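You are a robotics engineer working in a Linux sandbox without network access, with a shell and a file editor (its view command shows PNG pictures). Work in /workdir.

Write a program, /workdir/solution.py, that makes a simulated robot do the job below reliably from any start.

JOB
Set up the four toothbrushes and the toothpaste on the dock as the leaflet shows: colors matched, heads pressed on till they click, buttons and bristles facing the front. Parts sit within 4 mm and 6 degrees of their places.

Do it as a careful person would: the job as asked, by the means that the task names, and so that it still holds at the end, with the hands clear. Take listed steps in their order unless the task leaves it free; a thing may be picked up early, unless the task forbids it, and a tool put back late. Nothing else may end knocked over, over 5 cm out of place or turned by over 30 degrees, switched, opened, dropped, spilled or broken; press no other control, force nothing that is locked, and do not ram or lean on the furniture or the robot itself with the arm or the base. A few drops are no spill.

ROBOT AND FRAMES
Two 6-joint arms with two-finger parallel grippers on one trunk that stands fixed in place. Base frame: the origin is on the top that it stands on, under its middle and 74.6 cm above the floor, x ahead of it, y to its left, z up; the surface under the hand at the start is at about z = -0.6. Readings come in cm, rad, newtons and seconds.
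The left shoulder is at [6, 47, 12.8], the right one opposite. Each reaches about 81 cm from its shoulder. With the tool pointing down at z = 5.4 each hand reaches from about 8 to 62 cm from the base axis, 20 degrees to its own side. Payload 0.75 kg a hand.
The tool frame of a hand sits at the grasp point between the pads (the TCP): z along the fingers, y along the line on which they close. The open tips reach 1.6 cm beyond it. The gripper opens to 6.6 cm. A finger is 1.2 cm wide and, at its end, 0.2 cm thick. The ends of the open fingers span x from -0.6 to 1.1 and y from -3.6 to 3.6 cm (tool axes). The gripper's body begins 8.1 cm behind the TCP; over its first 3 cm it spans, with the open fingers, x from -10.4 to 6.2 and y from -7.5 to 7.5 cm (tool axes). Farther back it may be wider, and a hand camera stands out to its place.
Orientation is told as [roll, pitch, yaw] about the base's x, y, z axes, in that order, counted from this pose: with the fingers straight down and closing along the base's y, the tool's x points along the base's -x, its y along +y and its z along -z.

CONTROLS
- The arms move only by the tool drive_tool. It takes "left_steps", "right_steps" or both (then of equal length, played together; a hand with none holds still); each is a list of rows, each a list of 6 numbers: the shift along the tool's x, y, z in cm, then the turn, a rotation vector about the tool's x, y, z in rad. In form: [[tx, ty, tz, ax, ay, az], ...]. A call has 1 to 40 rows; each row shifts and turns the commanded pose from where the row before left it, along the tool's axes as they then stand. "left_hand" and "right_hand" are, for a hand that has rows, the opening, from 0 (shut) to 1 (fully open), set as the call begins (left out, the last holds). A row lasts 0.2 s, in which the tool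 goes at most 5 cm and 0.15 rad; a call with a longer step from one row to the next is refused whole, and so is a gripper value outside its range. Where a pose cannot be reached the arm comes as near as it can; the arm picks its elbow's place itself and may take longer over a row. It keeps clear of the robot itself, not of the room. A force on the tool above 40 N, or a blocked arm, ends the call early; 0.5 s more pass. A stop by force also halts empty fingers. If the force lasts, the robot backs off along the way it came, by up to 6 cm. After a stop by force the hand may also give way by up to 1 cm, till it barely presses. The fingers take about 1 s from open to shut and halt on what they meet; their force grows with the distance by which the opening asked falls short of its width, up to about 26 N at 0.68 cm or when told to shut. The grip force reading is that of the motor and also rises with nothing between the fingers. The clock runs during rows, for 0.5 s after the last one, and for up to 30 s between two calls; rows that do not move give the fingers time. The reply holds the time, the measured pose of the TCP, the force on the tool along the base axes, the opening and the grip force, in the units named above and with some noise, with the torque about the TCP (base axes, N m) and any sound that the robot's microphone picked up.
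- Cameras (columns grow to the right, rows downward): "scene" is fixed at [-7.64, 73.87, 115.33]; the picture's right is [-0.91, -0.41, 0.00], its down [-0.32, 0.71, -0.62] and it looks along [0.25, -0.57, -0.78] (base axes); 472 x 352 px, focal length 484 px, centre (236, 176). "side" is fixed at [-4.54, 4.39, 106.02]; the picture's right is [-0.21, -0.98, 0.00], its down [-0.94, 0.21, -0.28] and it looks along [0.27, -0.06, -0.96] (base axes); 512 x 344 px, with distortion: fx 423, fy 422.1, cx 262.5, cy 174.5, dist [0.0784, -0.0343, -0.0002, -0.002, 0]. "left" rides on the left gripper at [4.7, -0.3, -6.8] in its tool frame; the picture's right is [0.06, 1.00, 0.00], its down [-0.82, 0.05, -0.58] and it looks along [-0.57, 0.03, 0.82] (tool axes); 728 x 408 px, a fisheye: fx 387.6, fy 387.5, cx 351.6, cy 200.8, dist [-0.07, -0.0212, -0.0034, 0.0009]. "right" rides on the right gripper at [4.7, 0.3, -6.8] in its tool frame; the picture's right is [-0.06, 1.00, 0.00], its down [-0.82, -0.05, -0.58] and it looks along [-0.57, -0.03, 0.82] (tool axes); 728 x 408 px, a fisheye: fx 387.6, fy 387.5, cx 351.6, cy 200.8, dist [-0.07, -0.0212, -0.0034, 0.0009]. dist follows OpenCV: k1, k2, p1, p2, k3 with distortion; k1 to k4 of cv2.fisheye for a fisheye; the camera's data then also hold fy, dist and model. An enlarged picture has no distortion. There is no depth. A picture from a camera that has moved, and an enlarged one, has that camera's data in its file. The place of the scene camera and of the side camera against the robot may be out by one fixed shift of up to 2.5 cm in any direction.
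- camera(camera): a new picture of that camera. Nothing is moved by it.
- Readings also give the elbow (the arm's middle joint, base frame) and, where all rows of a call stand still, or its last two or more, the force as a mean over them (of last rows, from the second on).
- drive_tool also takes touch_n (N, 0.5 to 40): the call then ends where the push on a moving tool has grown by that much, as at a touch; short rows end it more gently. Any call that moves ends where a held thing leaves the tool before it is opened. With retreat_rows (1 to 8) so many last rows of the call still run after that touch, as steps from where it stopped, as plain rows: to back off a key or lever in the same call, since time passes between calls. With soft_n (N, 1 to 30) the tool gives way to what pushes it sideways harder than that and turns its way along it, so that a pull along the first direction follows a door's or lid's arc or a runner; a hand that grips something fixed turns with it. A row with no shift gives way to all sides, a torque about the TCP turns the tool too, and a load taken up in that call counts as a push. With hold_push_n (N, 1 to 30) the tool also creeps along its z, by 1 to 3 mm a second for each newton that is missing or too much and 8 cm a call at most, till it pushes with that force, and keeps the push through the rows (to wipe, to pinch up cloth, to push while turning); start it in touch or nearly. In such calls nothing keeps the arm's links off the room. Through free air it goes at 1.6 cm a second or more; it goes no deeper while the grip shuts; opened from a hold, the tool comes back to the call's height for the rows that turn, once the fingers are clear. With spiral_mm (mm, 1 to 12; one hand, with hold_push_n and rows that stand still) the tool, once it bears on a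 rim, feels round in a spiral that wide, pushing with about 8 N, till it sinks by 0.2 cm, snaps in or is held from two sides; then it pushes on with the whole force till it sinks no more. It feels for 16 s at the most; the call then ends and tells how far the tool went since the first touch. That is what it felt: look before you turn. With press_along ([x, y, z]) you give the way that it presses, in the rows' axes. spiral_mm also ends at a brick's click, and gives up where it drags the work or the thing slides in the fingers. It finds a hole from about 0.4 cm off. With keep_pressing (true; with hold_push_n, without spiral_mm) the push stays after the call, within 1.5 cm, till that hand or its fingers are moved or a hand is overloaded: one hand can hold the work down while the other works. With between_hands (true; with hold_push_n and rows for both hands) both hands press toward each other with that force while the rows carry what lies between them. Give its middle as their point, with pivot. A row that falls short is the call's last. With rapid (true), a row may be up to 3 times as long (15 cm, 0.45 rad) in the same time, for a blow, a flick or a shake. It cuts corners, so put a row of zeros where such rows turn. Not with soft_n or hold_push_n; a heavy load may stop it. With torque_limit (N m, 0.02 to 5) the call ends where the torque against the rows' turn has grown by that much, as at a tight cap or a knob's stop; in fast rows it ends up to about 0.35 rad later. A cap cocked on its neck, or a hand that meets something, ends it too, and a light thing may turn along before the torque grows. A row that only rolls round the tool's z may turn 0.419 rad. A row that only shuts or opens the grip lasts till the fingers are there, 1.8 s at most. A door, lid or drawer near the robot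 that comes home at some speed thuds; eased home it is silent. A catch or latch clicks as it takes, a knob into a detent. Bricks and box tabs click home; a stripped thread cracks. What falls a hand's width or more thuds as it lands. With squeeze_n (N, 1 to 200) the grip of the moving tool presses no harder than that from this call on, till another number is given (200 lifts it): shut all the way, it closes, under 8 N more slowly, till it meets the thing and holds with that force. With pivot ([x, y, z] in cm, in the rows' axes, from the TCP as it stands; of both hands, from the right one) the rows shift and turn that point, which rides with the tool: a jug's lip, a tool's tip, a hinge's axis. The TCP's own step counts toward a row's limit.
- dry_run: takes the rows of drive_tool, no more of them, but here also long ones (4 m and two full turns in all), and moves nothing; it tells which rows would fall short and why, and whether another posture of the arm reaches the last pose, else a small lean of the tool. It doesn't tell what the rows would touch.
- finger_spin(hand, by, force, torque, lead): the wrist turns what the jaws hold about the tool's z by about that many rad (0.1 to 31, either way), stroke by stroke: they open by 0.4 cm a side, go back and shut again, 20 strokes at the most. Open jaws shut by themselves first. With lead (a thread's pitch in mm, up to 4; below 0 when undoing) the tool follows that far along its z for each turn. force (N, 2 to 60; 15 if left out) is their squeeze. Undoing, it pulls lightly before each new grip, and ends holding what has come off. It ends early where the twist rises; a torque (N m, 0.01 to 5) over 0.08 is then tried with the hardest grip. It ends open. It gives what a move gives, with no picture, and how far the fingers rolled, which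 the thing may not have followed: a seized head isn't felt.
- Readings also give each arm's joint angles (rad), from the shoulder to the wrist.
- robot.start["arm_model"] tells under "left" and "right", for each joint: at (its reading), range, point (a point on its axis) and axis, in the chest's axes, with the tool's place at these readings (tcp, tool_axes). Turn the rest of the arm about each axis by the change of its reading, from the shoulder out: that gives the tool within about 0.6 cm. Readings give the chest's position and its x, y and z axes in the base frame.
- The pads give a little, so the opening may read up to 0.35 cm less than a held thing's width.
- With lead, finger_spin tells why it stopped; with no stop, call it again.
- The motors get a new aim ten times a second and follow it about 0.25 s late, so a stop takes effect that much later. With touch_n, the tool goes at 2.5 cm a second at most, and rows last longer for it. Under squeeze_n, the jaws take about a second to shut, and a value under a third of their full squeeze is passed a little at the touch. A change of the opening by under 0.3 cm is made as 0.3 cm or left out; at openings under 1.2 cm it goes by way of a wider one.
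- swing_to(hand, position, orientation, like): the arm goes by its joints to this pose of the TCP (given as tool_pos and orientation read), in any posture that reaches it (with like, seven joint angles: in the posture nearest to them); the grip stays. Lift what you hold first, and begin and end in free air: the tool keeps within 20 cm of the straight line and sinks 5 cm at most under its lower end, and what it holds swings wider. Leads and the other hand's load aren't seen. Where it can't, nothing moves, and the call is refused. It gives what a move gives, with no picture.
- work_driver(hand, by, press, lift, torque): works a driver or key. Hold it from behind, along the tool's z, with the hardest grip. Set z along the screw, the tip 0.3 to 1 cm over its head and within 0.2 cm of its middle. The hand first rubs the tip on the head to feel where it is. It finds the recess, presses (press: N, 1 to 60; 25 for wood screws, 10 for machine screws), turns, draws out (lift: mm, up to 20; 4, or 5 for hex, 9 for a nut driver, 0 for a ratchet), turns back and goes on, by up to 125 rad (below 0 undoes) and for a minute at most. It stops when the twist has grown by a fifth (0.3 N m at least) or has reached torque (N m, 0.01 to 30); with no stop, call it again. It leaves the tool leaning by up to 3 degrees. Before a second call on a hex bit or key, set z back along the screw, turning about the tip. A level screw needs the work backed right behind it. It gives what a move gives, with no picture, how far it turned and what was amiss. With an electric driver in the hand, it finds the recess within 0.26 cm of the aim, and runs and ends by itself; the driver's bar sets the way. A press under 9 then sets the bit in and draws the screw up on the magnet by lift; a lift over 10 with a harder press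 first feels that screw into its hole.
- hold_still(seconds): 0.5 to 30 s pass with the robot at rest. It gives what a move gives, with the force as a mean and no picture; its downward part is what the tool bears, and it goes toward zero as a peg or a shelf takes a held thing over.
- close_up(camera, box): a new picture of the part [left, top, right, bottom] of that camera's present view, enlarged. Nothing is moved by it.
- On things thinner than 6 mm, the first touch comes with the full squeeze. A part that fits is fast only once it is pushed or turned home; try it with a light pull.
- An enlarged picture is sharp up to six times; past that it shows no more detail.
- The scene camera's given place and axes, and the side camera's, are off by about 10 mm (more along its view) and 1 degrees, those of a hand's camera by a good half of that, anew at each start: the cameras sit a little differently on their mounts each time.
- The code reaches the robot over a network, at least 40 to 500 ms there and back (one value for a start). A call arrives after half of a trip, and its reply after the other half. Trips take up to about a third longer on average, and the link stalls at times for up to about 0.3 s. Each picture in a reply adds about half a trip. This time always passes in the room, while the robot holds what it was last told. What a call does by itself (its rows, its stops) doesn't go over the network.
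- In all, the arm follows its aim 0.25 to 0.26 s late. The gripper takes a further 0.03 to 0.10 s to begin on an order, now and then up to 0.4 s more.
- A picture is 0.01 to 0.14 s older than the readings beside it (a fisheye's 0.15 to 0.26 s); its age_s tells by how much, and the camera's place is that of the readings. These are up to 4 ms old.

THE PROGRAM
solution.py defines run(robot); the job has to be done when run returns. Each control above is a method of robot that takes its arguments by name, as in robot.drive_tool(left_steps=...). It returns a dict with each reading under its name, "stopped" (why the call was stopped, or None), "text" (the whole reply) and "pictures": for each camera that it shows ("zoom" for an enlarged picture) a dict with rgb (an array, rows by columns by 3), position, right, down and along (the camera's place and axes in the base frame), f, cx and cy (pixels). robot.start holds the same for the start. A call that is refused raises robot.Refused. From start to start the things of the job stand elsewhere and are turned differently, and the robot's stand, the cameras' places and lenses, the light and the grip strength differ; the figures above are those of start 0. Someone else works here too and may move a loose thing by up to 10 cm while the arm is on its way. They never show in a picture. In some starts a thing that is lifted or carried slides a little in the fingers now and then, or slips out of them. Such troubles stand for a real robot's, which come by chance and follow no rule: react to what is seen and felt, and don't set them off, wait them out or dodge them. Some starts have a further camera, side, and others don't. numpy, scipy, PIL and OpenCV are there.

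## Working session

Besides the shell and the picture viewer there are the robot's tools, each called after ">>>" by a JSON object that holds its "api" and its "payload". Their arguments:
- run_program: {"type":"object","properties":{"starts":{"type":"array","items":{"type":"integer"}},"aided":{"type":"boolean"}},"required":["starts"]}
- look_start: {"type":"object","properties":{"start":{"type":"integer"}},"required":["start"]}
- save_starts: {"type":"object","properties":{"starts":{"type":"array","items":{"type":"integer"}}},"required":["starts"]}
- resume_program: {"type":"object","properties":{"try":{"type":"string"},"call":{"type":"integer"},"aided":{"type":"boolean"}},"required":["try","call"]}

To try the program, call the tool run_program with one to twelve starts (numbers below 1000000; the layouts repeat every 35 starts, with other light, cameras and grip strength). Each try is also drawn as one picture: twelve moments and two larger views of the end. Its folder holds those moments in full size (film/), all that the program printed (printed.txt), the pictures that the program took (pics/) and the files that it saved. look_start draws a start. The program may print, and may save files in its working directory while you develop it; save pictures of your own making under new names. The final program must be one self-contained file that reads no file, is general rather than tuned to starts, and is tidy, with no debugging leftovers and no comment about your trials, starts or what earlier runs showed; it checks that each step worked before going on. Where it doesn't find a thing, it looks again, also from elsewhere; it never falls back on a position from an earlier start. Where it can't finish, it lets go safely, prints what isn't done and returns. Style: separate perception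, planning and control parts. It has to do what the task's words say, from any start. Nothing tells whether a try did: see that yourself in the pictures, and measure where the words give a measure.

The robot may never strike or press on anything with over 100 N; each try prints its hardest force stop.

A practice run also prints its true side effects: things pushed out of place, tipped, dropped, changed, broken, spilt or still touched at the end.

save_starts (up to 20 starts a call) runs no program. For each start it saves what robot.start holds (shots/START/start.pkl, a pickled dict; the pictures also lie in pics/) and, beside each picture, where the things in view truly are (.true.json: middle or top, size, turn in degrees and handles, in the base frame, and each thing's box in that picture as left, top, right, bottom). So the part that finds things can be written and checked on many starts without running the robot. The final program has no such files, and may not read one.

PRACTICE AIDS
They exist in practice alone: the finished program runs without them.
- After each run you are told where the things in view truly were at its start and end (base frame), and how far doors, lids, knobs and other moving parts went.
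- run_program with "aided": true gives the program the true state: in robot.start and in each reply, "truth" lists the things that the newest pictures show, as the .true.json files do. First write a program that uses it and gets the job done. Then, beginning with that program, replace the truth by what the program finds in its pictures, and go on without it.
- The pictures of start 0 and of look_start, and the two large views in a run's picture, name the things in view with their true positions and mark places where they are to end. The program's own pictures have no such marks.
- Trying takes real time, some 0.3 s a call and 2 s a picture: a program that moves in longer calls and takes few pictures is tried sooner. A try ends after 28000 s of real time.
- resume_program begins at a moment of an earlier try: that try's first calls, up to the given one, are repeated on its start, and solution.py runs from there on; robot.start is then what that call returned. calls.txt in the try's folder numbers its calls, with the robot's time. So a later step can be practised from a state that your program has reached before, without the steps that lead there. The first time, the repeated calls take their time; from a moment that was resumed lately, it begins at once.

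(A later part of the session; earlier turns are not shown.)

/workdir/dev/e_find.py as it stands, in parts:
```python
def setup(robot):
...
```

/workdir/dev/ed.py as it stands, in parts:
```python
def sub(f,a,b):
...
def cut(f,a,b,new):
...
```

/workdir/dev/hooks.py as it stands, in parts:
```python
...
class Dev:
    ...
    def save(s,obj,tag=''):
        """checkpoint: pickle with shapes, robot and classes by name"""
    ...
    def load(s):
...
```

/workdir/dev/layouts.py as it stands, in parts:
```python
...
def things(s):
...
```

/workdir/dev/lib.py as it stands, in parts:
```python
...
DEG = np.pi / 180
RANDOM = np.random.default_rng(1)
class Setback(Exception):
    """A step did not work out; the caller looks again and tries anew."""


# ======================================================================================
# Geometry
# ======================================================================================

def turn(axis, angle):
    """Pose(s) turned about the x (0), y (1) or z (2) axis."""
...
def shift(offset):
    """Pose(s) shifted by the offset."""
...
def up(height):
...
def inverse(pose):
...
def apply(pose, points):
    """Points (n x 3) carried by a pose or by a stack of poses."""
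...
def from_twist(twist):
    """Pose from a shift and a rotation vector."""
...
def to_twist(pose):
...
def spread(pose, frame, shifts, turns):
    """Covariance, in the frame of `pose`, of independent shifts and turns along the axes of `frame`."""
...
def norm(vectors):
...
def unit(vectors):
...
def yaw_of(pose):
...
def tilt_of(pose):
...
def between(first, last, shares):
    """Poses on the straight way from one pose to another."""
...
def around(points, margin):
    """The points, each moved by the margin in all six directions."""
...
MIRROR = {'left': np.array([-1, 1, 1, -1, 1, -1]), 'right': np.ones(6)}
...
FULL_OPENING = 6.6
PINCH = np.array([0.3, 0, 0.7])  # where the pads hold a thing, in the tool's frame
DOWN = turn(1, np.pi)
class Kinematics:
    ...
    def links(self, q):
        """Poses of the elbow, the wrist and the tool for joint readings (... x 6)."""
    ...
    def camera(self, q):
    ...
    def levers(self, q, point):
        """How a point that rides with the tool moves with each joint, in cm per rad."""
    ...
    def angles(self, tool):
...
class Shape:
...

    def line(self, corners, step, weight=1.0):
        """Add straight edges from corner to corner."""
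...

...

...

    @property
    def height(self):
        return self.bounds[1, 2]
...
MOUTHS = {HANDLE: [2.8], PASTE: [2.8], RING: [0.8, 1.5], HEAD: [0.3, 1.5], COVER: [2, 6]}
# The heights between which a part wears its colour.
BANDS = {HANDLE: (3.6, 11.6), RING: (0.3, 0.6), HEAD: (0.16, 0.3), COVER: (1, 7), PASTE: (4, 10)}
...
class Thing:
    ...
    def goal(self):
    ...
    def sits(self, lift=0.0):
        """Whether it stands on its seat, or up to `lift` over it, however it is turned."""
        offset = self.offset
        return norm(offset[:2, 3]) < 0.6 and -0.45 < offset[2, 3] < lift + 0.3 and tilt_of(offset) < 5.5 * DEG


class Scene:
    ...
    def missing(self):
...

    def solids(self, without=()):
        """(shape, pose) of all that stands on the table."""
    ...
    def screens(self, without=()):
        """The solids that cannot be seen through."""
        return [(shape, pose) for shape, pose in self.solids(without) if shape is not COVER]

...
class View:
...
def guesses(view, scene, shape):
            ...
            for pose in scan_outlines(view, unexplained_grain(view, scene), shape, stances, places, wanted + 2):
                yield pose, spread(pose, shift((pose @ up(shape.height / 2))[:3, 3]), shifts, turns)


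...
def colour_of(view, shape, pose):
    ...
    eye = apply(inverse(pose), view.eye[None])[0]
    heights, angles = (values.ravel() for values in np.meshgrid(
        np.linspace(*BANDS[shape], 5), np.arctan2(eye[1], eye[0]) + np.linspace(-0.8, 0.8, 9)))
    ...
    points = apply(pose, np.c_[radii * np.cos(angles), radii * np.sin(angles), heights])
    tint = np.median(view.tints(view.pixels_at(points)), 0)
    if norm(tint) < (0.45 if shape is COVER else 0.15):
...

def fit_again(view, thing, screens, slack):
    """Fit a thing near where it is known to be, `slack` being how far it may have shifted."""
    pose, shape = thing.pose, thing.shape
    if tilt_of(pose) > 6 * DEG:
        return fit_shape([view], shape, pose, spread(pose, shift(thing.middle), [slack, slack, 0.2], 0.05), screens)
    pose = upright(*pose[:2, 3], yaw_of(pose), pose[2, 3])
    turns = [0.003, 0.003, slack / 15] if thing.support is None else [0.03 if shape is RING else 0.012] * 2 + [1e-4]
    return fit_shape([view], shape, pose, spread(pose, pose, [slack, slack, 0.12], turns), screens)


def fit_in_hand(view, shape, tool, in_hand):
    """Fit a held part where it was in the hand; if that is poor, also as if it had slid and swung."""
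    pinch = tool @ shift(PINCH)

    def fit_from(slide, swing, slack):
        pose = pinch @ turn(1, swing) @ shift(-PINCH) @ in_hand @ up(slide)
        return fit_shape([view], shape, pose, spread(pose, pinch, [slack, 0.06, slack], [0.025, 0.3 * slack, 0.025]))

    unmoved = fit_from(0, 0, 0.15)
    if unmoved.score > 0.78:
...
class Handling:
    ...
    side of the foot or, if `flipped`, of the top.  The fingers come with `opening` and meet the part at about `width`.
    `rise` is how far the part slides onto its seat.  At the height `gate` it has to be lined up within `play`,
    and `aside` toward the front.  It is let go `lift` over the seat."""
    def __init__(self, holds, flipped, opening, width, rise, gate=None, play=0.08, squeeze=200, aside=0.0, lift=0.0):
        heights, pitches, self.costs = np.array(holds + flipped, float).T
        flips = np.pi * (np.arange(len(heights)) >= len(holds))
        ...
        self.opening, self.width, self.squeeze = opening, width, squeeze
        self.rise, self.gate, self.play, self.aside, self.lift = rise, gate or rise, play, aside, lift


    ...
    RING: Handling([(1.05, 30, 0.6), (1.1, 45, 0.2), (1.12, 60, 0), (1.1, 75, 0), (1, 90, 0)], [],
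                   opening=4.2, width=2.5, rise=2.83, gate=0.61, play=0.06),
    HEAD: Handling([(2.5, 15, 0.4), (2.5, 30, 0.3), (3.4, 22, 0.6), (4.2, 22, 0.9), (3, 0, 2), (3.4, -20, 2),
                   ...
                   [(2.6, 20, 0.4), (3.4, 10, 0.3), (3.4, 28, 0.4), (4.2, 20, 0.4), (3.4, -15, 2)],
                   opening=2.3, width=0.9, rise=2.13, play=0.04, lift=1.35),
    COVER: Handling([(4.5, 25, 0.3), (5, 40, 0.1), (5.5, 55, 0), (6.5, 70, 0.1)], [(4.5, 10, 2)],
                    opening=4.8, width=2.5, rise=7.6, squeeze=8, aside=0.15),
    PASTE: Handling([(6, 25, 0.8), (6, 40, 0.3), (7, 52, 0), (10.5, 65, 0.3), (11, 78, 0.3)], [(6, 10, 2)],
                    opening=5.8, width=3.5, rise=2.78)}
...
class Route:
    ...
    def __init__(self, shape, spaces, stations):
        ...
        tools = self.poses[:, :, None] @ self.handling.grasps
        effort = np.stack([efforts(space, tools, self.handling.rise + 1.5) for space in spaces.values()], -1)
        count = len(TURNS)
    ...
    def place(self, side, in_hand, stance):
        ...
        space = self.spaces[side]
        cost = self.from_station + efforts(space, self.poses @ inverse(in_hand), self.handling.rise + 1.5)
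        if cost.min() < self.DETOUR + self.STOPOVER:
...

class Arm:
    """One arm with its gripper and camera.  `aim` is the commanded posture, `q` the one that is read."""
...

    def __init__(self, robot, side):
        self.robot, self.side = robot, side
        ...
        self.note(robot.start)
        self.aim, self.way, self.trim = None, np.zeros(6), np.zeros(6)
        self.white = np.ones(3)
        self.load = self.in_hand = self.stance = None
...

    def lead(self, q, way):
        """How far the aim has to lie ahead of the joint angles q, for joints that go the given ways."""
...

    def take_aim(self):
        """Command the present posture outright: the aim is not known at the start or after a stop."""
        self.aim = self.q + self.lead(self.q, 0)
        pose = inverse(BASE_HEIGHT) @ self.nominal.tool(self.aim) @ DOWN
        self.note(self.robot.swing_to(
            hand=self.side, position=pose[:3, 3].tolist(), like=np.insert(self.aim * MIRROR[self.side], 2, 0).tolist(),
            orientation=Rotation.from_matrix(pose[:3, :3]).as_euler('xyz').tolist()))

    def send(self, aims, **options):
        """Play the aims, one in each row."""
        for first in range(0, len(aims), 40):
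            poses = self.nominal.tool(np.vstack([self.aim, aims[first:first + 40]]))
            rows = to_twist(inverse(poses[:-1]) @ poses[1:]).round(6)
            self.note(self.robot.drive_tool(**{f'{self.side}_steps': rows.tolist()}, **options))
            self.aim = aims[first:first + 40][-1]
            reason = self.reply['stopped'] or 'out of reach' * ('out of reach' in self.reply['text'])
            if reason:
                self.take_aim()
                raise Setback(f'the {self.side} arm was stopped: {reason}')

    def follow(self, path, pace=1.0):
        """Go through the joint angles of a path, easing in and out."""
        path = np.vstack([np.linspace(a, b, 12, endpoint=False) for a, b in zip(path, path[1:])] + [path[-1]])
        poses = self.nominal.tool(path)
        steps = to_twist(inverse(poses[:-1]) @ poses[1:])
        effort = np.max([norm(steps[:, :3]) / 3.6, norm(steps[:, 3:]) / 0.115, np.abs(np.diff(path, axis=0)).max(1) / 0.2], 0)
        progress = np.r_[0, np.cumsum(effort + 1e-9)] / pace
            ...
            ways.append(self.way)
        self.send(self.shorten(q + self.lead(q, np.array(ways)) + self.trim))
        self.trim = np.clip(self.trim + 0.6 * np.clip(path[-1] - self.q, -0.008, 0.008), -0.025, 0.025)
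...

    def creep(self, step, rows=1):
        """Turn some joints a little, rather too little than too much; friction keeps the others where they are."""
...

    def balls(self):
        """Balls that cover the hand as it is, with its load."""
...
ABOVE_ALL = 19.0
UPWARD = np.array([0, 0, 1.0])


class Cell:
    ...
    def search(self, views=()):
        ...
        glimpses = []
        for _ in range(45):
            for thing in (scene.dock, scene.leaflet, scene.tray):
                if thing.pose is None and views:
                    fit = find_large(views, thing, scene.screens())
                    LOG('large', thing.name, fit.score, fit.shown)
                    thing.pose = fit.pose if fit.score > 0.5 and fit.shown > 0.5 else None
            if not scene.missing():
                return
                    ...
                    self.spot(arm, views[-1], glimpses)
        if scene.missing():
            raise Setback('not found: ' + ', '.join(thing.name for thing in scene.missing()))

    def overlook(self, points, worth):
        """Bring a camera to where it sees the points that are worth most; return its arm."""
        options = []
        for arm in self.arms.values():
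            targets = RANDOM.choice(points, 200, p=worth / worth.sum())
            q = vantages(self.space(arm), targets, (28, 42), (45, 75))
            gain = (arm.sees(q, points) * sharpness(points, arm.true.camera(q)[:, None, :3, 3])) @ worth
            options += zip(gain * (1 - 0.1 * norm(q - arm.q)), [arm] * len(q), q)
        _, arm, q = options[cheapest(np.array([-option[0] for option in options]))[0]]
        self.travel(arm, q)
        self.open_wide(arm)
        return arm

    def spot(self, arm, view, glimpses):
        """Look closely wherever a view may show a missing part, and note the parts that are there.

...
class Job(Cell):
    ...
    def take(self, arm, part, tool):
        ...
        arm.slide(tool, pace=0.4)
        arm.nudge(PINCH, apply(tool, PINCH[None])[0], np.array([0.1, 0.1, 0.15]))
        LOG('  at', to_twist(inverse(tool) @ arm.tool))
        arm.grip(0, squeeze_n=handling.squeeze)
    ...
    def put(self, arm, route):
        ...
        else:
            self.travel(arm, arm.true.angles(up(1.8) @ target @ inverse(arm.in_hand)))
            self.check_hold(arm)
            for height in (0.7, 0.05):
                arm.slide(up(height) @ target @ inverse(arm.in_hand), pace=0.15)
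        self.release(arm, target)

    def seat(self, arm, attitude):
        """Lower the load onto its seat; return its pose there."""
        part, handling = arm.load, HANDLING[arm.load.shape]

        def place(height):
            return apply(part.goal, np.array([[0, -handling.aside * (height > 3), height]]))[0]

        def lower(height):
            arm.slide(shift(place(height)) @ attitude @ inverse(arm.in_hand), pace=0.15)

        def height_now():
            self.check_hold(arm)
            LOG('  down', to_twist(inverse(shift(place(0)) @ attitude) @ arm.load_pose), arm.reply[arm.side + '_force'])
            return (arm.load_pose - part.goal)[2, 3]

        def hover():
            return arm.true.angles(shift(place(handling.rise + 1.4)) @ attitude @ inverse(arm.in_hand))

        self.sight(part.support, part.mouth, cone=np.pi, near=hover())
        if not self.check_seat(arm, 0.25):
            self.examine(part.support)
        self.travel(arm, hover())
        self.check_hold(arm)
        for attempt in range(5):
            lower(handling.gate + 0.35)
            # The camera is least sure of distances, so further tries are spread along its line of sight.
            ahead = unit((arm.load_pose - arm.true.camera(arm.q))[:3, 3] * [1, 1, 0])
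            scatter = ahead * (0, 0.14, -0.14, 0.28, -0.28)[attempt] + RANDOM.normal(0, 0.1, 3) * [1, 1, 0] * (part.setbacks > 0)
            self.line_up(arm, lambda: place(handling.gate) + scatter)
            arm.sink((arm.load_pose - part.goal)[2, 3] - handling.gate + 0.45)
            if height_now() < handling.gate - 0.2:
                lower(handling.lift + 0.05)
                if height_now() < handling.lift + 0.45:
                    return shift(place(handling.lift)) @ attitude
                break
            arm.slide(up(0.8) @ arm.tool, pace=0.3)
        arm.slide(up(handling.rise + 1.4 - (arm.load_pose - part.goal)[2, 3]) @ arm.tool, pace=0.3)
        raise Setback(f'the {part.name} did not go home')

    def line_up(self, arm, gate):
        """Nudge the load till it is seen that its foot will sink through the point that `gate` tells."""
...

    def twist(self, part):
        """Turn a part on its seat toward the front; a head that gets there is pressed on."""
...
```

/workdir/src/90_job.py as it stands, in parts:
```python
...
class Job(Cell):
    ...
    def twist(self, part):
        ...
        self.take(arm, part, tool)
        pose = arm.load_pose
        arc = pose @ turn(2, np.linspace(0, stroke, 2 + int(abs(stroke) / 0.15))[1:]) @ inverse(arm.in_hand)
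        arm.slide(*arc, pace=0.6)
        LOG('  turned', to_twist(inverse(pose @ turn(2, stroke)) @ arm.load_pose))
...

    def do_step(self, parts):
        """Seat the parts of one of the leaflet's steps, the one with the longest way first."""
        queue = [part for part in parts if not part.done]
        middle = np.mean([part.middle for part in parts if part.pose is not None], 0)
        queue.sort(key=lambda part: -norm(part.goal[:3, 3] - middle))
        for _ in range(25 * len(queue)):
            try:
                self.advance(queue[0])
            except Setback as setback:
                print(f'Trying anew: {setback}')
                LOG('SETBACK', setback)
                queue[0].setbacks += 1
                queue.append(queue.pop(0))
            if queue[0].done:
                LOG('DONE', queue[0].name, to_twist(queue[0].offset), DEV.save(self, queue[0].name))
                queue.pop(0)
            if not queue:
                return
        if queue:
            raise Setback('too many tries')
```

```bash
cd /workdir; python3 - <<'E'
import pickle,numpy as np
np.set_printoptions(linewidth=200,formatter={'float':lambda v:'%5.1f'%v})
D=pickle.load(open('runs/031_start31/fr.pkl','rb'));h=np.array([38,-23,26,0,-.5,0]);s=np.repeat([10,1e3],3)
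for d in D: print('%-5s'%d[0],(d[2]-h)*s)
print(np.std([(d[1]-d[2])*s for d in D],0))
E
```

```text
zero  [ -0.8   0.4  -2.0  -5.9   7.4   2.9]
shift [ -1.0   0.7  -2.2  -7.3   8.6   3.2]
shift [  0.9  -0.0  -3.9 -10.4  11.8   4.4]
shift [  1.6   0.2  -1.8  -8.5   9.9   3.5]
shift [  2.6   1.3  -1.9  -9.0  10.2   4.0]
shift [  2.8   0.9  -1.3  -8.9   9.8   3.7]
zero  [ -0.1   1.5  -7.3 -15.8  15.8   7.5]
turn  [ -1.1   3.1  -5.3 -14.2  14.6   6.3]
turn  [ -0.3   3.0  -6.1 -12.0  12.7   5.5]
turn  [ -0.7   3.7  -4.1 -10.6  11.7   4.1]
turn  [ -1.5   4.3  -5.0 -10.6  11.9   4.2]
turn  [ -1.6   4.7  -4.5  -9.7  11.1   4.6]
zero  [ -0.2   1.7  -5.9 -15.3  15.7   7.2]
y     [ -0.4   1.6  -6.4 -16.0  16.3   7.5]
y     [ -0.5   1.9  -5.8 -15.5  15.9   7.6]
y     [ -0.0   1.7  -6.5 -15.3  15.1   7.5]
y     [ -0.5   2.5  -6.8 -13.7  14.0   6.2]
y     [ -0.6   3.1  -5.4 -11.7  12.4   5.1]
y     [  0.3   2.3  -4.6 -12.4  13.1   6.2]
y     [ -0.7   3.0  -5.8 -13.5  14.1   6.6]
y     [  0.1   2.0  -5.7 -14.3  14.1   7.1]
y     [ -0.0   2.6  -5.3 -12.8  13.0   6.3]
y     [ -0.0   1.7  -7.0 -15.2  15.2   7.3]
y     [ -0.8   2.7  -6.4 -14.6  14.6   6.6]
y     [ -0.6   2.6  -6.8 -14.2  14.3   6.9]
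y     [ -0.6   2.8  -5.0 -14.0  14.4   6.7]
y     [ -1.2   3.1  -7.1 -15.0  14.9   6.8]
y     [ -1.0   3.3  -4.7 -13.1  13.7   6.2]
y     [ -1.0   3.0  -5.2 -13.4  13.7   5.8]
y     [  0.0   3.2  -3.6 -10.4  11.1   4.9]
y     [ -1.1   3.6  -6.6 -13.0  13.6   5.9]
y     [ -0.2   3.4  -4.7 -10.8  11.8   4.4]
y     [ -0.9   3.3  -5.7 -13.7  13.6   6.5]
y     [ -0.1   3.2  -4.8 -11.5  12.6   4.9]
y     [ -1.1   3.4  -5.7 -13.1  14.1   5.3]
y     [ -0.1   3.2  -4.7 -11.2  12.2   5.0]
y     [ -1.1   4.3  -5.6 -10.9  12.3   4.5]
zero  [ -0.5   2.3  -6.0 -15.8  15.4   7.3]
pitch [  0.1   1.4  -8.1 -16.1  16.0   7.8]
pitch [ -0.4   1.7  -8.2 -16.6  16.5   7.7]
pitch [ -0.1   1.5  -7.8 -15.8  17.2   8.4]
pitch [ -0.5   2.0  -7.2 -16.2  17.6   8.7]
pitch [ -0.3   1.9  -6.7 -16.1  17.5   8.8]
pitch [ -0.3   1.7  -7.0 -16.5  18.0   8.6]
pitch [ -0.6   2.3  -4.5 -13.9  18.9   8.2]
pitch [ -0.7   1.3  -6.0 -17.4  22.0   9.6]
pitch [ -0.6   1.0  -6.2 -18.3  23.0  10.2]
pitch [ -0.5   1.5  -5.5 -16.9  21.0   9.6]
pitch [ -0.4   2.1  -4.3 -13.9  18.6   7.8]
pitch [ -0.5   1.7  -3.9  -8.6  26.0   2.9]
pitch [  0.1   1.1  -3.6  -8.0  26.1   2.3]
pitch [ -0.3   1.4  -4.2  -8.5  26.0   3.2]
pitch [ -1.4   1.6  -5.6 -12.3  28.6   5.7]
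pitch [ -1.2   1.4  -5.4 -12.2  28.8   5.0]
pitch [ -0.9   1.7  -5.4 -10.1  26.9   4.2]
pitch [ -0.9   1.7  -4.6  -7.0  28.7   3.3]
pitch [ -0.7   1.4  -3.7  -7.9  29.9   3.2]
pitch [ -1.3   1.9  -4.0  -9.3  30.8   4.5]
pitch [ -1.8   1.4  -4.6  -9.0  34.0   3.3]
pitch [ -1.5   1.1  -3.7  -8.8  33.6   3.3]
pitch [ -0.7   0.5  -4.1  -9.4  33.9   3.1]
pitch [ -0.6  -0.1  -5.7 -13.0  36.8   4.2]
zero  [ -0.4   2.8  -7.0 -17.2  14.4   5.7]
turn  [  0.5   2.2  -9.9 -23.3  22.9  12.9]
turn  [ -0.1   2.9 -10.2 -22.6  18.5   8.8]
turn  [  0.6   2.5  -9.0 -21.6  20.9   8.9]
turn  [ -0.5   2.5 -10.1 -22.3  18.7   9.0]
turn  [  0.5   2.3 -10.0 -24.7  20.6  11.9]
[  0.2   0.2   0.2   0.6   0.6   0.7]
```

```bash
cd /workdir; grep -c "DONE clear" runs/025_*/log.txt; for f in runs/025_*/log.txt; do grep -n "cover" $f | grep -E "DONE|PICK|PUT|SETBACK" | cut -c1-170; echo; done; cat dev/e_find.py
```

```text
runs/025_start15/log.txt:2
runs/025_start28/log.txt:0
runs/025_start31/log.txt:0
runs/025_start5/log.txt:0
704: 791 1293.4    96 PICK clear cover 0.678 right 1 pitch 24.931 [ 48.34  -25.005   5.219] [ 0.07   0.677  1.621  1.27   1.352 -2.269]
710: 799 1307.5    97 PUT clear cover True -10.0 hold 4.138  21.284 [ 0.845  0.625  1.217  1.366  1.132 -1.698]
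721: 810 1325.9    98 SETBACK the clear cover did not go home
722: 810 1325.9    98 PUT clear cover True -10.0 hold 4.277  20.956 [ 0.849  0.623  1.216  1.372  1.127 -1.705]
745: 830 1350.8   100 SETBACK the clear cover did not go home
746: 830 1350.8   101 PUT clear cover True -10.0 hold 4.32  20.632 [ 0.848  0.625  1.215  1.378  1.13  -1.706]
794: 872 1397.7   104 SETBACK the clear cover did not go home
795: 872 1397.7   104 PUT clear cover True -10.0 hold 4.331  28.543 [ 0.87   0.611  1.15   1.191  1.116 -1.569]
826: 902 1432.5   107 PICK clear cover 0.363 right 1 pitch 55.338 [ 10.941 -23.843   6.351] [ 0.827 -0.196  2.563  0.859  0.957 -2.108]
831: 909 1443.8   107 PUT clear cover True -70.0 hold 5.366  53.217 [ 1.272  0.062  1.723  0.448  0.785 -0.618]
850: 927 1468.9   108 SETBACK the clear cover did not go home
851: 927 1468.9   109 PUT clear cover True -70.0 hold 5.345  51.754 [ 1.27   0.058  1.742  0.474  0.751 -0.647]
867: 942 1490.5   111 SETBACK the clear cover did not go home
868: 942 1490.5   111 PUT clear cover True -70.0 hold 5.317  51.426 [ 1.273  0.051  1.754  0.467  0.736 -0.646]
887: 960 1517.8   113 SETBACK the clear cover did not go home
888: 960 1517.8   113 PUT clear cover True -70.0 hold 5.288  50.743 [ 1.27   0.047  1.767  0.483  0.718 -0.665]
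903: 974 1537.4   115 SETBACK the clear cover did not go home
904: 974 1537.4   115 PUT clear cover True -80.0 hold 4.568  64.934 [ 1.344  0.153  1.56   0.179  0.988 -0.218]
928: 996 1563.3   117 DONE clear cover [ 0.055  0.012 -0.04   0.003  0.008 -1.396] None
930: 996 1563.3   117 DONE clear cover [-0.006  0.396  0.061 -0.005  0.01  -0.175] None
933:1000 1568.7   117 PICK clear cover 0.467 right 1 pitch 55.111 [ 36.444 -37.801   6.362] [-0.044  0.247  2.002  0.617  1.289 -2.364]
938:1007 1581.8   118 PUT clear cover True -120.0 hold 5.457  54.592 [ 1.376  0.475  1.107 -0.448  1.206  1.031]
1056:1114 1701.4   125 SETBACK the clear cover did not go home
1057:1114 1701.4   125 PUT clear cover True -30.0 hold 5.587  15.803 [ 0.899  0.453  1.524  1.547  1.082 -1.838]




def setup(robot):
    c=DEV.load()
    if c: DEV.W=c.W;return c
    c=Job(robot);c.wake();views=c.calibrate();c.W=None
    if robot.start.get('truth'):
        d=[t for t in robot.start['truth'] if 'dock' in t['name']][0];c.W=c.scene.dock.pose@inverse(upright(*d['centre'][:2],d['yaw']*DEG,d['centre'][2]-2.1))
    DEV.W=c.W
    try: c.search(views)
    finally:
        for p in c.scene.parts: LOG('FOUND',p.name,*([p.middle.round(1),round(tilt_of(p.pose)/DEG),DEV.compare(p,p.pose)] if p.pose is not None else []))
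    DEV.save(c,'setup');return c
def experiment(robot): setup(robot)
```

```bash
cd /workdir; cp -r src /tmp/src_before_glide; PYTHONPATH=dev python3 - <<'E'
from ed import sub,cut
cut('70','class Arm:','    def __init__(self, robot, side):','''class Softness:
    """Tells how far an arm's soft joints stop short of their aims, and learns it better with each move."""

    # For each joint, in mrad: outright, for each N m of weight, by friction, and by friction for each N m.
    USUAL = np.array([[0, 0, 2, 0], [0, 2.7, 5.2, 1.1], [0, 2.3, 3, 0.8], [0, 10, 2.5, 0], [0, 10, 2.5, 0], [0, 0, 2.4, 0]])

    def __init__(self, kinematics):
        self.kinematics, self.rates = kinematics, self.USUAL / 1000
        self.information = np.eye(4) * (2.5 / (0.3 * self.USUAL + [1.5, 0.01, 0.5, 0.01]))[:, None] ** 2

    def strains(self, q, way):
        elbow, wrist, tool = self.kinematics.links(q[..., None, :] + np.vstack([np.eye(6), np.zeros(6)]) * 1e-4)
        energy = 0.088 * (elbow[..., 2, 3] - tool[..., 2, 0]) + 0.083 * wrist[..., 2, 3] + 0.034 * tool[..., 2, 3]
        torque = (energy[..., :6] - energy[..., 6:]) / 1e-4
        return np.stack(np.broadcast_arrays(1, torque, way, way * np.abs(torque)), -1)

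    def aim(self, q, way):
        """The aim that brings joints which go the given ways to the angles q."""
        return q + (self.strains(q, way) * self.rates).sum(-1)

    def learn(self, q, way, shortfall):
        strains = self.strains(q, way)[..., None]
        self.information += strains @ strains.swapaxes(1, 2)
        self.rates += np.linalg.solve(self.information, strains)[..., 0] * np.clip(shortfall, -0.008, 0.008)[:, None]


class Arm:
    """One arm with its gripper and camera.  `aim` is the commanded pose of its tool, `q` the posture that is read."""

''')
sub('70',"        self.aim, self.way, self.trim = None, np.zeros(6), np.zeros(6)\n","        self.aim, self.way, self.softness = None, np.zeros(6), Softness(self.nominal)\n")
cut('70','    def lead(self, q, way):','    def follow(self','''    def take_aim(self):
        """Command the present posture outright: the aim is not known at the start or after a stop."""
        q = self.softness.aim(self.q, 0)
        self.aim = self.nominal.tool(q)
        pose = inverse(BASE_HEIGHT) @ self.aim @ DOWN
        self.note(self.robot.swing_to(
            hand=self.side, position=pose[:3, 3].tolist(), like=np.insert(q * MIRROR[self.side], 2, 0).tolist(),
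            orientation=Rotation.from_matrix(pose[:3, :3]).as_euler('xyz').tolist()))

    def send(self, aims, **options):
        """Play the aims, each in one row unless that would be too long."""
        rows = []
        for aim in aims:
            step = to_twist(inverse(self.aim) @ aim)
            for left in range(1 + int(max(norm(step[:3]) / 4.8, norm(step[3:]) / 0.145)), 0, -1):
                step = to_twist(inverse(self.aim) @ aim) / left
                rows.append(step[:3].round(2).tolist() + step[3:].round(4).tolist())
                self.aim = self.aim @ from_twist(rows[-1])
        for first in range(0, len(rows), 40):
            self.note(self.robot.drive_tool(**{f'{self.side}_steps': rows[first:first + 40]}, **options))
            reason = self.reply['stopped'] or 'out of reach' * ('out of reach' in self.reply['text'])
            if reason:
                self.take_aim()
                raise Setback(f'the {self.side} arm was stopped: {reason}')

''')
cut('70',"        self.send(self.shorten(q + self.lead","    def line(self",'''        self.send(self.nominal.tool(self.softness.aim(q, np.array(ways))))
        LOG('    short', self.side, pace, ((path[-1] - self.q) * 1000).round().astype(int), self.way.astype(int), (self.true.tool(path[-1]) - self.tool)[:3, 3].round(2))
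        self.softness.learn(self.q, self.way, path[-1] - self.q)

''')
cut('70',"    def creep(self","    def balls(self",'''    def glide(self, *offsets):
        """Shift the aim by one offset after another, slowing toward the end of each."""
        aims = [self.aim]
        for offset in offsets:
            left = np.linspace(1, 0, 4 + int(norm(offset)))[1:] ** 2
            aims += list(shift(np.outer(1 - np.r_[left, 0], offset)) @ aims[-1])
        self.send(aims[1:])

    def come_again(self, retreat, correction):
        """Draw back and come the same way again, a little aside: on a short move alone the joints would stick."""
        self.glide(retreat + correction, -retreat)

    def bear_down(self, tool, force):
        """Aim so that the hand, held in this pose, presses straight down with the force (N)."""
        q = self.true.angles(tool)
        torque = -force * self.true.levers(q, np.zeros(3))[:, 2] / 100
        self.way = np.sign(self.true.angles(up(-0.1) @ tool) - q) * (force > 0)
        aim = self.nominal.tool(self.softness.aim(q, self.way) + Softness.USUAL[:, 1] / 1000 * torque)
        self.send(between(self.aim, aim, [1 / 3, 2 / 3, 1]))

    def grip(self, opening, **options):
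        self.send([self.aim], **{f'{self.side}_hand': float(np.clip(opening / FULL_OPENING, 0, 1))}, **options)

''')
E
cat dev/ed.py; grep -n "levers\|\.aim\|\.lead\|trim" src/[0-689]* 
```

```text
def sub(f,a,b):
    import glob
    f=glob.glob('/workdir/src/%s*'%f)[0] if '/' not in f else f
    s=open(f).read();assert s.count(a)==1,(f,s.count(a),a);open(f,'w').write(s.replace(a,b))
def cut(f,a,b,new):
    import glob
    f=glob.glob('/workdir/src/%s*'%f)[0] if '/' not in f else f
    s=open(f).read();i=s.index(a);j=s.index(b,i+1) if b else len(s);open(f,'w').write(s[:i]+new+s[j:])
src/05_arm.py:37:    def levers(self, q, point):
src/90_job.py:163:            way = arm.true.levers(arm.q, arm.in_hand[:3, 3])[1]
```

```bash
cd /workdir; PYTHONPATH=dev python3 - <<'E'
from ed import sub,cut
cut('55','    `rise` is how far the part slides onto its seat.','        heights, pitches','''    `rise` is how far the part slides onto its seat, and `gates` are the narrow places (y, z) that its foot has to
    pass on that way.  It is let go `lift` over the seat."""

    def __init__(self, holds, flipped, opening, width, rise, gates=None, squeeze=200, lift=0.0):
''')
sub('55',"        self.rise, self.gate, self.play, self.aside, self.lift = rise, gate or rise, play, aside, lift\n",
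"        self.rise, self.gates, self.lift = rise, np.pad(gates or [(0, rise)], ((0, 0), (1, 0))), lift\n")
sub('55',"rise=2.83, gate=0.61, play=0.06)","rise=2.83, gates=[(0, 0.61)])")
sub('55',"rise=2.13, play=0.04, lift","rise=2.13, lift")
cut('55',"    COVER: Handling(","    PASTE: Handling",'''    COVER: Handling([(2.6, 28, 0.9), (3.2, 45, 0.5), (4.2, 58, 0.2), (5.5, 70, 0), (6.5, 80, 0)], [(4.2, 10, 2)],
                    opening=4.3, width=2.5, rise=7.6, gates=[(-0.15, 7.6), (0, 0.75)], squeeze=14),
''')
sub('55',"efforts(space, tools, self.handling.rise + 1.5)","efforts(space, tools, self.handling.rise + 2.5)")
sub('55',"self.poses @ inverse(in_hand), self.handling.rise + 1.5)","self.poses @ inverse(in_hand), self.handling.rise + 2.5)")
sub('90',"""        arm.nudge(PINCH, apply(tool, PINCH[None])[0], np.array([0.1, 0.1, 0.15]))
""","""        for allowed in (0.18, 0.3):
            miss = apply(tool - arm.tool, PINCH[None])[0]
            if norm(miss) > allowed:
                arm.come_again(tool[:3, :3] @ BACK_OFF / 2, miss)
""")
sub('90',"""            self.travel(arm, arm.true.angles(up(1.8) @ target @ inverse(arm.in_hand)))
            self.check_hold(arm)
            for height in (0.7, 0.05):
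                arm.slide(up(height) @ target @ inverse(arm.in_hand), pace=0.15)
""","""            self.travel(arm, arm.true.angles(up(2) @ target @ inverse(arm.in_hand)))
            self.check_hold(arm)
            arm.slide(up(0.6) @ target @ inverse(arm.in_hand), pace=0.15)
            arm.glide(UPWARD * (target - arm.load_pose)[2, 3])
""")
cut('90',"    def seat(self","    def twist(self",'''    def seat(self, arm, attitude):
        """Lower the load onto its seat; return its pose there."""
        part, handling = arm.load, HANDLING[arm.load.shape]
        hover = UPWARD * (handling.rise + 2)

        def tool_for(place):
            return shift(part.over_seat(place)) @ attitude @ inverse(arm.in_hand)

        self.sight(part.support, part.mouth, cone=np.pi, near=arm.true.angles(tool_for(hover)))
        if not self.check_seat(arm, 0.25):
            self.examine(part.support)
        self.travel(arm, arm.true.angles(tool_for(hover)))
        self.check_hold(arm)
        try:
            for gate in handling.gates:
                # The camera is least sure of distances, so further tries are spread along its line of sight.
                ahead = unit((arm.load_pose - arm.true.camera(arm.q))[:3, 3] * LEVEL)
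                for distance in (0, 0.12, -0.12, 0.24, -0.24):
                    arm.slide(tool_for(gate + 2 * UPWARD), tool_for(gate + 0.5 * UPWARD), pace=0.2)
                    self.line_up(arm, gate, ahead * distance + RANDOM.normal(0, 0.07, 3) * LEVEL * (part.setbacks > 0))
                    if self.lower(arm, gate[2] - 0.42) < 0.22:
                        break
                else:
                    raise Setback(f'the {part.name} does not go on')
            if self.lower(arm, handling.lift + 0.05) > 0.4:
                raise Setback(f'the {part.name} did not go home')
        except Setback:
            arm.slide(up(part.over_seat(hover)[2] - arm.load_pose[2, 3]) @ arm.tool, pace=0.3)
            raise
        return shift(part.over_seat(UPWARD * handling.lift)) @ attitude

    def line_up(self, arm, gate, aside):
        """Come down to a gate again and again, till the load's foot is seen right over it."""
        for allowed in (0.05, 0.06, 0.08, 0.12, np.inf):
            self.check_seat(arm, 0.1)
            miss = arm.load.over_seat(gate + 0.5 * UPWARD) + aside - arm.load_pose[:3, 3]
            LOG('  over', miss, aside)
            if norm(miss * [1, 1, 0.12]) < allowed:
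                return
            arm.come_again(2.6 * UPWARD, miss)

    def lower(self, arm, height):
        """Go on straight down till the load is at a height over its seat; return by how much it fell short."""
        floor = arm.load.goal[2, 3] + height
        arm.glide(UPWARD * min(floor - arm.load_pose[2, 3], 0))
        self.check_hold(arm)
        LOG('  down', height, (arm.load_pose - arm.load.goal)[:3, 3], 'tilt %.1f' % (tilt_of(arm.load_pose) / DEG), arm.reply[arm.side + '_force'])
        return arm.load_pose[2, 3] - floor

''')
sub('80',"UPWARD = np.array([0, 0, 1.0])\n","UPWARD, LEVEL = np.array([[0, 0, 1.0], [1, 1, 0]])\n")
sub('15','''    @property
    def mouth(self):''','''    def over_seat(self, place):
        """A point that is given as seen from the goal."""
        return apply(self.goal, place[None])[0]

    @property
    def mouth(self):''')
E
grep -n "lean\|SETBACK" runs/025_*/log.txt | cut -c1-150 | grep -v cover
```

```text
runs/025_start31/log.txt:461: 487  864.4    56 SETBACK the green ring did not go home
runs/025_start31/log.txt:885: 893 1458.7    80 SETBACK the orange head has moved
runs/025_start31/log.txt:896:1012 1772.8   114 SETBACK not found: orange head
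runs/025_start31/log.txt:910:1140 2120.1   150 SETBACK not found: orange head
```

```bash
cd /workdir; cat > dev/fin.py <<'E'
"""end state from the last saved truth of aided runs"""
import sys,glob,pickle,numpy as np
for run in sorted(glob.glob('/workdir/runs/%s*'%sys.argv[1])):
    T=pickle.load(open(sorted(glob.glob(run+'/v*.pkl'))[-1],'rb'))[2]
    d=[t for t in T if 'dock' in t['name']][0];a=np.radians(d['yaw']);R=np.array([[np.cos(a),np.sin(a)],[-np.sin(a),np.cos(a)]])
    print(run[14:])
    for t in sorted(T,key=lambda t:t['name']):
        p=R@(np.array(t['centre'])-d['centre'])[:2]
        if abs(p[1])<3 and abs(p[0])<15 and t is not d: print('   %-18s'%t['name'][-18:],p.round(1),round(t['centre'][2]-d['centre'][2]+2.1,1),'yaw',(t['yaw']-d['yaw']+180)%360-180,'tilt',t['tilt'])
E
python3 dev/fin.py 025 | grep -v ring; grep -h "fine\|DONE.*h[ea]" runs/025_start15/log.txt | cut -c1-130 | tail -24
```

```text
025_start15
   brush head         [-12.6   0. ] 18.1 yaw 0.0 tilt 0
   brush head         [-6.4  0. ] 18.1 yaw 1.0 tilt 0
   head cover         [-12.4   0. ] 18.5 yaw -163.0 tilt 0
   head cover         [5.5 0.1] 18.5 yaw 58.0 tilt 0
   head cover         [-0.4  0.2] 19.2 yaw 14.0 tilt 2
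   toothbrush handle  [-12.6   0. ] 8.9 yaw 0.0 tilt 0
   toothbrush handle  [-6.4  0. ] 8.9 yaw 1.0 tilt 0
   toothbrush handle  [-0.5  0.1] 8.9 yaw -2.0 tilt 1
   toothbrush handle  [5.5 0. ] 8.9 yaw 0.0 tilt 0
025_start28
025_start31
   brush head         [-12.5   0.1] 18.1 yaw 0.0 tilt 0
   brush head         [-6.4  0. ] 18.2 yaw 1.0 tilt 0
   toothbrush handle  [-12.5   0.1] 8.9 yaw 3.0 tilt 0
   toothbrush handle  [-6.4  0. ] 8.9 yaw 2.0 tilt 0
   toothbrush handle  [-0.5  0.1] 8.9 yaw 1.0 tilt 0
   toothbrush handle  [ 5.6 -0.1] 8.9 yaw 0.0 tilt 0
025_start5
 206  444.9    48   fine -1.027 | T [ 0.03  0.13 -0.12] tilt 0 dyaw 0.6
 239  502.8    53   fine 1.971 | T [-0.03 -0.05 -0.11] tilt 0 dyaw -1.0
 239  502.8    53 DONE blue handle [ 0.004  0.128  0.102  0.007 -0.003  0.034] None
 251  527.9    55   fine -0.507 | T [ 0.02 -0.07 -0.11] tilt 0 dyaw 1.1
 274  565.5    56   fine 1.5 | T [-0.1  -0.1  -0.11] tilt 0 dyaw -0.5
 274  565.5    56 DONE pink handle [ 0.055  0.055  0.042  0.002 -0.004  0.024] None
 312  630.6    60   fine -0.116 | T [ 0.03 -0.03 -0.14] tilt 0 dyaw -0.1
 312  630.6    60 DONE green handle [-0.007  0.024  0.195  0.008  0.004 -0.002] None
 359  698.4    64   fine 5.173 | T [-0.1  -0.13 -0.14] tilt 0 dyaw -0.4
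 373  728.8    64   fine 0.178 | T [-0.1  -0.09 -0.19] tilt 0 dyaw -0.3
 373  728.8    64 DONE orange handle [ 0.096  0.006  0.129  0.005 -0.005  0.002] None
 530  935.8    82   fine 0.25 
 578  995.4    84   fine -1.75 
 596 1023.1    85 DONE orange head [0.061 0.048 0.028 0.003 0.001 0.001] None
 649 1102.3    89   fine 1.75 
 677 1151.5    90 DONE green head [ 0.035 -0.03   0.012  0.027 -0.014  0.005] None
 683 1160.3    91   fine 0.5 | T [-0.12 -0.07 -0.1 ] tilt 0 dyaw 0.1
 713 1199.1    93   fine -1.75 | T [-0.1  -0.02 -0.07] tilt 3 dyaw 0.2
 730 1220.8    93 DONE pink head [ 0.066 -0.001 -0.024 -0.019 -0.016 -0.004] None
 735 1225.4    94   fine 0.75 | T [-0.15 -0.01 -0.09] tilt 0 dyaw -0.2
 770 1267.1    96   fine -2.0 | T [-0.02  0.03 -0.11] tilt 0 dyaw 1.0
 787 1288.0    96 DONE blue head [0.029 0.126 0.001 0.007 0.016 0.005] None
```

```bash
cd /workdir; PYTHONPATH=dev python3 - <<'E'
from ed import sub,cut
sub('00','''    """A step did not work out; the caller looks again and tries anew."""
''','''    """A step did not work out; the caller looks again and tries anew."""


class Stuck(Exception):
    """More tries will not help."""
''')
sub('15','''        """Whether it stands on its seat, or up to `lift` over it, however it is turned."""
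        offset = self.offset
        return norm(offset[:2, 3]) < 0.6 and -0.45 < offset[2, 3] < lift + 0.3 and tilt_of(offset) < 5.5 * DEG
''','''        """Whether it stands on its seat, or leans up to `lift` over it, however it is turned."""
        offset = self.offset
        return norm(offset[:2, 3]) < 0.6 and -0.45 < offset[2, 3] < lift + 0.3 and tilt_of(offset) < 0.1 + 0.1 * lift
''')
sub('15','''        """The solids that cannot be seen through."""
        return [(shape, pose) for shape, pose in self.solids(without) if shape is not COVER]''','''        """The solids that hide other things."""
        return [(shape, pose) for shape, pose in self.solids(without) if shape not in (COVER, TRAY)]''')
cut('15',"# The heights between which a part wears","TRUNK =",'''# The band where a part wears its colour, from one (r, z) to another.
BANDS = {HANDLE: [(1.45, 3.6), (1.35, 11.6)], RING: [(0.85, 0.7), (1.3, 0.55)], HEAD: [(0.97, 0.16), (0.97, 0.3)],
         COVER: [(1.27, 1), (1.27, 7)], PASTE: [(1.8, 4), (1.8, 10)]}
''')
cut('37',"    heights, angles = (values","    tint = np.median",'''    angles = np.arctan2(eye[1], eye[0]) + np.linspace(-0.8, 0.8, 9)
    points = apply(pose @ turn(2, angles), np.insert(np.linspace(*BANDS[shape], 5), 1, 0, 1)).reshape(-1, 3)
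''')
sub('37',"                yield pose, spread(pose, shift((pose @ up(shape.height / 2))[:3, 3]), shifts, turns)\n",
"""                depth = 0.4 * np.r_[unit(apply(inverse(pose), view.eye[None])[0]), 0, 0, 0]
                yield pose, spread(pose, shift((pose @ up(shape.height / 2))[:3, 3]), shifts, turns) + np.outer(depth, depth)
""")
cut('37',"def fit_again(","def fit_in_hand",'''def fit_again(view, thing, screens, slack):
    """Fit a thing near where it is known to be, `slack` being how far it may have shifted."""
    def fit_from(pose, pivot, rise, turns):
        return fit_shape([view], thing.shape, pose, spread(pose, shift(pivot), [slack, slack, rise], turns), screens)

    if tilt_of(thing.pose) > 20 * DEG:
        return fit_from(thing.pose, thing.middle, 0.2, 0.05)
    foot = thing.pose[:3, 3]
    erect = shift(foot) @ turn(2, yaw_of(thing.pose))
    if thing.support is None:
        # The tray looks nearly the same both ways round.
        fits = [fit_from(pose, foot, 0.12, [0.003, 0.003, slack / 15]) for pose in erect @ standing(1 + (thing.shape is TRAY))]
        return fits[-1] if fits[-1].score > fits[0].score + 0.02 else fits[0]
    fit = fit_from(erect, foot, 0.12, [0.03 if thing.shape is RING else 0.012] * 2 + [1e-4])
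    leaning = fit if fit.score > 0.8 else fit_from(thing.pose, foot, 0.4, [0.08, 0.08, 1e-4])
    return leaning if leaning.score > fit.score + 0.1 else fit


''')
sub('80','''        for _ in range(45):
            for thing in (scene.dock, scene.leaflet, scene.tray):
                if thing.pose is None and views:
                    fit = find_large(views, thing, scene.screens())
                    LOG('large', thing.name, fit.score, fit.shown)
                    thing.pose = fit.pose if fit.score > 0.5 and fit.shown > 0.5 else None
''','''        for count in range(100):
            for thing in scene.missing():
                if thing.support is None and views:
                    fit = find_large(views, thing, scene.screens())
                    LOG('large', thing.name, fit.score, fit.shown)
                    if fit.score > 0.5 and fit.shown > 0.5:
                        scene.set_down(thing, fit.pose)
                elif count % 10 == 0 and thing.lost_near_seat:
                    with suppress(Setback):
                        self.look_on_seat(thing)
''')
sub('80','''        if scene.missing():
            raise Setback('not found: ' + ', '.join(thing.name for thing in scene.missing()))
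''','''        if scene.missing():
            raise Stuck('not found: ' + ', '.join(thing.name for thing in scene.missing()))

    def look_on_seat(self, part):
        """See whether a missing part is on its seat."""
        self.examine(part.support)
        corners = apply(part.goal, part.shape.corners)
        arm = self.sight(part, corners, cone=70 * DEG)
        view = arm.look(around(corners, 2))
        supposed = copy(part)
        for height in sorted({0, HANDLING[part.shape].lift}):
            supposed.pose = part.goal @ up(height)
            fit = fit_again(view, supposed, self.scene.screens([part.support]), 0.2)
            LOG('  on seat', part.name, height, fit.score, fit.shown)
            if fit.good(0.5) and part.colour in ('clear', colour_of(view, part.shape, fit.pose)):
                part.pose = fit.pose
                return
''')
sub('15','''    @property
    def middle(self):''','''    @property
    def lost_near_seat(self):
        return (self.last_place is not None and self.support is not None and self.support.pose is not None
                and norm((self.last_place - self.goal[:3, 3])[:2]) < 12)

    @property
    def middle(self):''')
sub('15','''    def solids(self, without=()):''','''    def set_down(self, thing, pose):
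        """Note a thing's new pose; what is seated on it has gone along."""
        thing.pose = pose
        for part in self.parts:
            if part.support is thing and part.done:
                self.set_down(part, part.goal)

    def solids(self, without=()):''')
sub('90',"""        pose = arm.load_pose
        arc = pose @ turn(2, np.linspace(0, stroke, 2 + int(abs(stroke) / 0.15))[1:]) @ inverse(arm.in_hand)
""","""        pose = shift(arm.load_pose[:3, 3]) @ turn(2, yaw_of(arm.load_pose))
        arc = pose @ turn(2, np.linspace(0, stroke, 2 + int(abs(stroke) / 0.15))[1:]) @ inverse(arm.in_hand)
""")
cut('90',"    def do_step(self",None,'''    def do_step(self, parts):
        """Seat the parts of one of the leaflet's steps, the one with the longest way first."""
        places = [part.middle for part in parts if part.pose is not None]
        queue = [part for part in parts if not part.done]
        if not self.scene.missing():
            queue.sort(key=lambda part: -norm(part.goal[:3, 3] - np.mean(places, 0)))
        while queue:
            part = queue[0]
            part.tries += 1
            if part.tries > 40:
                raise Stuck(f'the {part.name} could not be seated')
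            try:
                self.advance(part)
            except Setback as setback:
                print(f'Trying anew: {setback}')
                LOG('SETBACK', setback)
                part.setbacks += 1
                if not part.held:
                    queue.append(queue.pop(0))
            if part.done:
                LOG('DONE', part.name, to_twist(part.offset), DEV.save(self, part.name))
                queue.remove(part)

    def inspect(self):
        """Look over the finished work; what does not pass has to be done again."""
        handles, _, _, covers, pastes = self.scene.steps
        for part in handles + covers + pastes:
            with suppress(Setback):
                if part.shape is HANDLE:
                    self.find_front(part)
                else:
                    self.examine(part)
            part.done = part.done and not self.scene.missing() and part.sits()
            if part.done and part.shape is HANDLE:
                part.done = part.front_known and abs(yaw_of(part.offset)) < 1.5 * self.SQUARE
            LOG('INSPECT', part.name, part.done, part.pose is not None and part.support.pose is not None and to_twist(part.offset))

    def do_all(self):
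        """Take the leaflet's steps in their order, till the work passes inspection."""
        for _ in range(4):
            for parts in self.scene.steps:
                self.do_step(parts)
            self.inspect()
            if all(part.done for part in self.scene.parts):
                return

    def withdraw(self):
        """Set down what is still held, and take both hands away."""
        for _ in range(3):
            with suppress(Setback):
                if self.holder:
                    self.put(self.holder, list(self.routes(self.holder.load))[-1], at_goal=False)
                for arm in self.arms.values():
                    self.park(arm)


def run(robot):
    job = Job(robot)
    try:
        job.wake()
        job.search(job.calibrate())
        job.do_all()
    except (Setback, Stuck) as trouble:
        print(f'Giving up: {trouble}')
    finally:
        job.withdraw()
    left = [part.name for part in job.scene.parts if not part.done]
    print('Not done: ' + ', '.join(left) if left else 'All parts are in their places.')
''')
sub('70','''            self.note(self.robot.drive_tool(**{f'{self.side}_steps': rows[first:first + 40]}, **options))
            reason = self.reply['stopped'] or 'out of reach' * ('out of reach' in self.reply['text'])
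''','''            try:
                self.note(self.robot.drive_tool(**{f'{self.side}_steps': rows[first:first + 40]}, **options))
                reason = self.reply['stopped'] or 'out of reach' * ('out of reach' in self.reply['text'])
            except self.robot.Refused as refusal:
                reason = repr(refusal)
''')
cut('70',"        self.note(self.robot.swing_to(","    def send(self",'''        try:
            self.note(self.robot.swing_to(
                hand=self.side, position=pose[:3, 3].tolist(), like=np.insert(q * MIRROR[self.side], 2, 0).tolist(),
                orientation=Rotation.from_matrix(pose[:3, :3]).as_euler('xyz').tolist()))
        except self.robot.Refused:
            self.aim = self.nominal.tool(self.q)

''')
E
cat > dev/e_step.py <<'E'
exec(open('/workdir/dev/e_find.py').read())
def experiment(robot):
    c=setup(robot)
    n=eval(open('/workdir/dev/steps.txt').read())
    if n==5: c.do_all();c.withdraw();LOG('END',[p.name for p in c.scene.parts if not p.done]);print('END')
    else:
        for i in n: c.do_step(c.scene.steps[i])
E
grep -n "def put" -A 16 src/90_job.py | cut -c1-160
```

```text
108:    def put(self, arm, route):
109-        """Bring the load to its seat, or else to the best spot on the table."""
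110-        at_goal, target = route.place(arm.side, arm.in_hand, arm.stance)
111-        LOG('PUT', arm.load.name, at_goal, yaw_of(inverse(arm.load.goal) @ target) / DEG, 'hold', (inverse(arm.in_hand) @ shift(PINCH))[2, 3], 'flipped' * i
112-        if at_goal:
113-            target = self.seat(arm, turn(2, yaw_of(target)))
114-        else:
115-            self.travel(arm, arm.true.angles(up(2) @ target @ inverse(arm.in_hand)))
116-            self.check_hold(arm)
117-            arm.slide(up(0.6) @ target @ inverse(arm.in_hand), pace=0.15)
118-            arm.glide(UPWARD * (target - arm.load_pose)[2, 3])
119-        self.release(arm, target)
120-
121-    def seat(self, arm, attitude):
122-        """Lower the load onto its seat; return its pose there."""
123-        part, handling = arm.load, HANDLING[arm.load.shape]
124-        hover = UPWARD * (handling.rise + 2)
```

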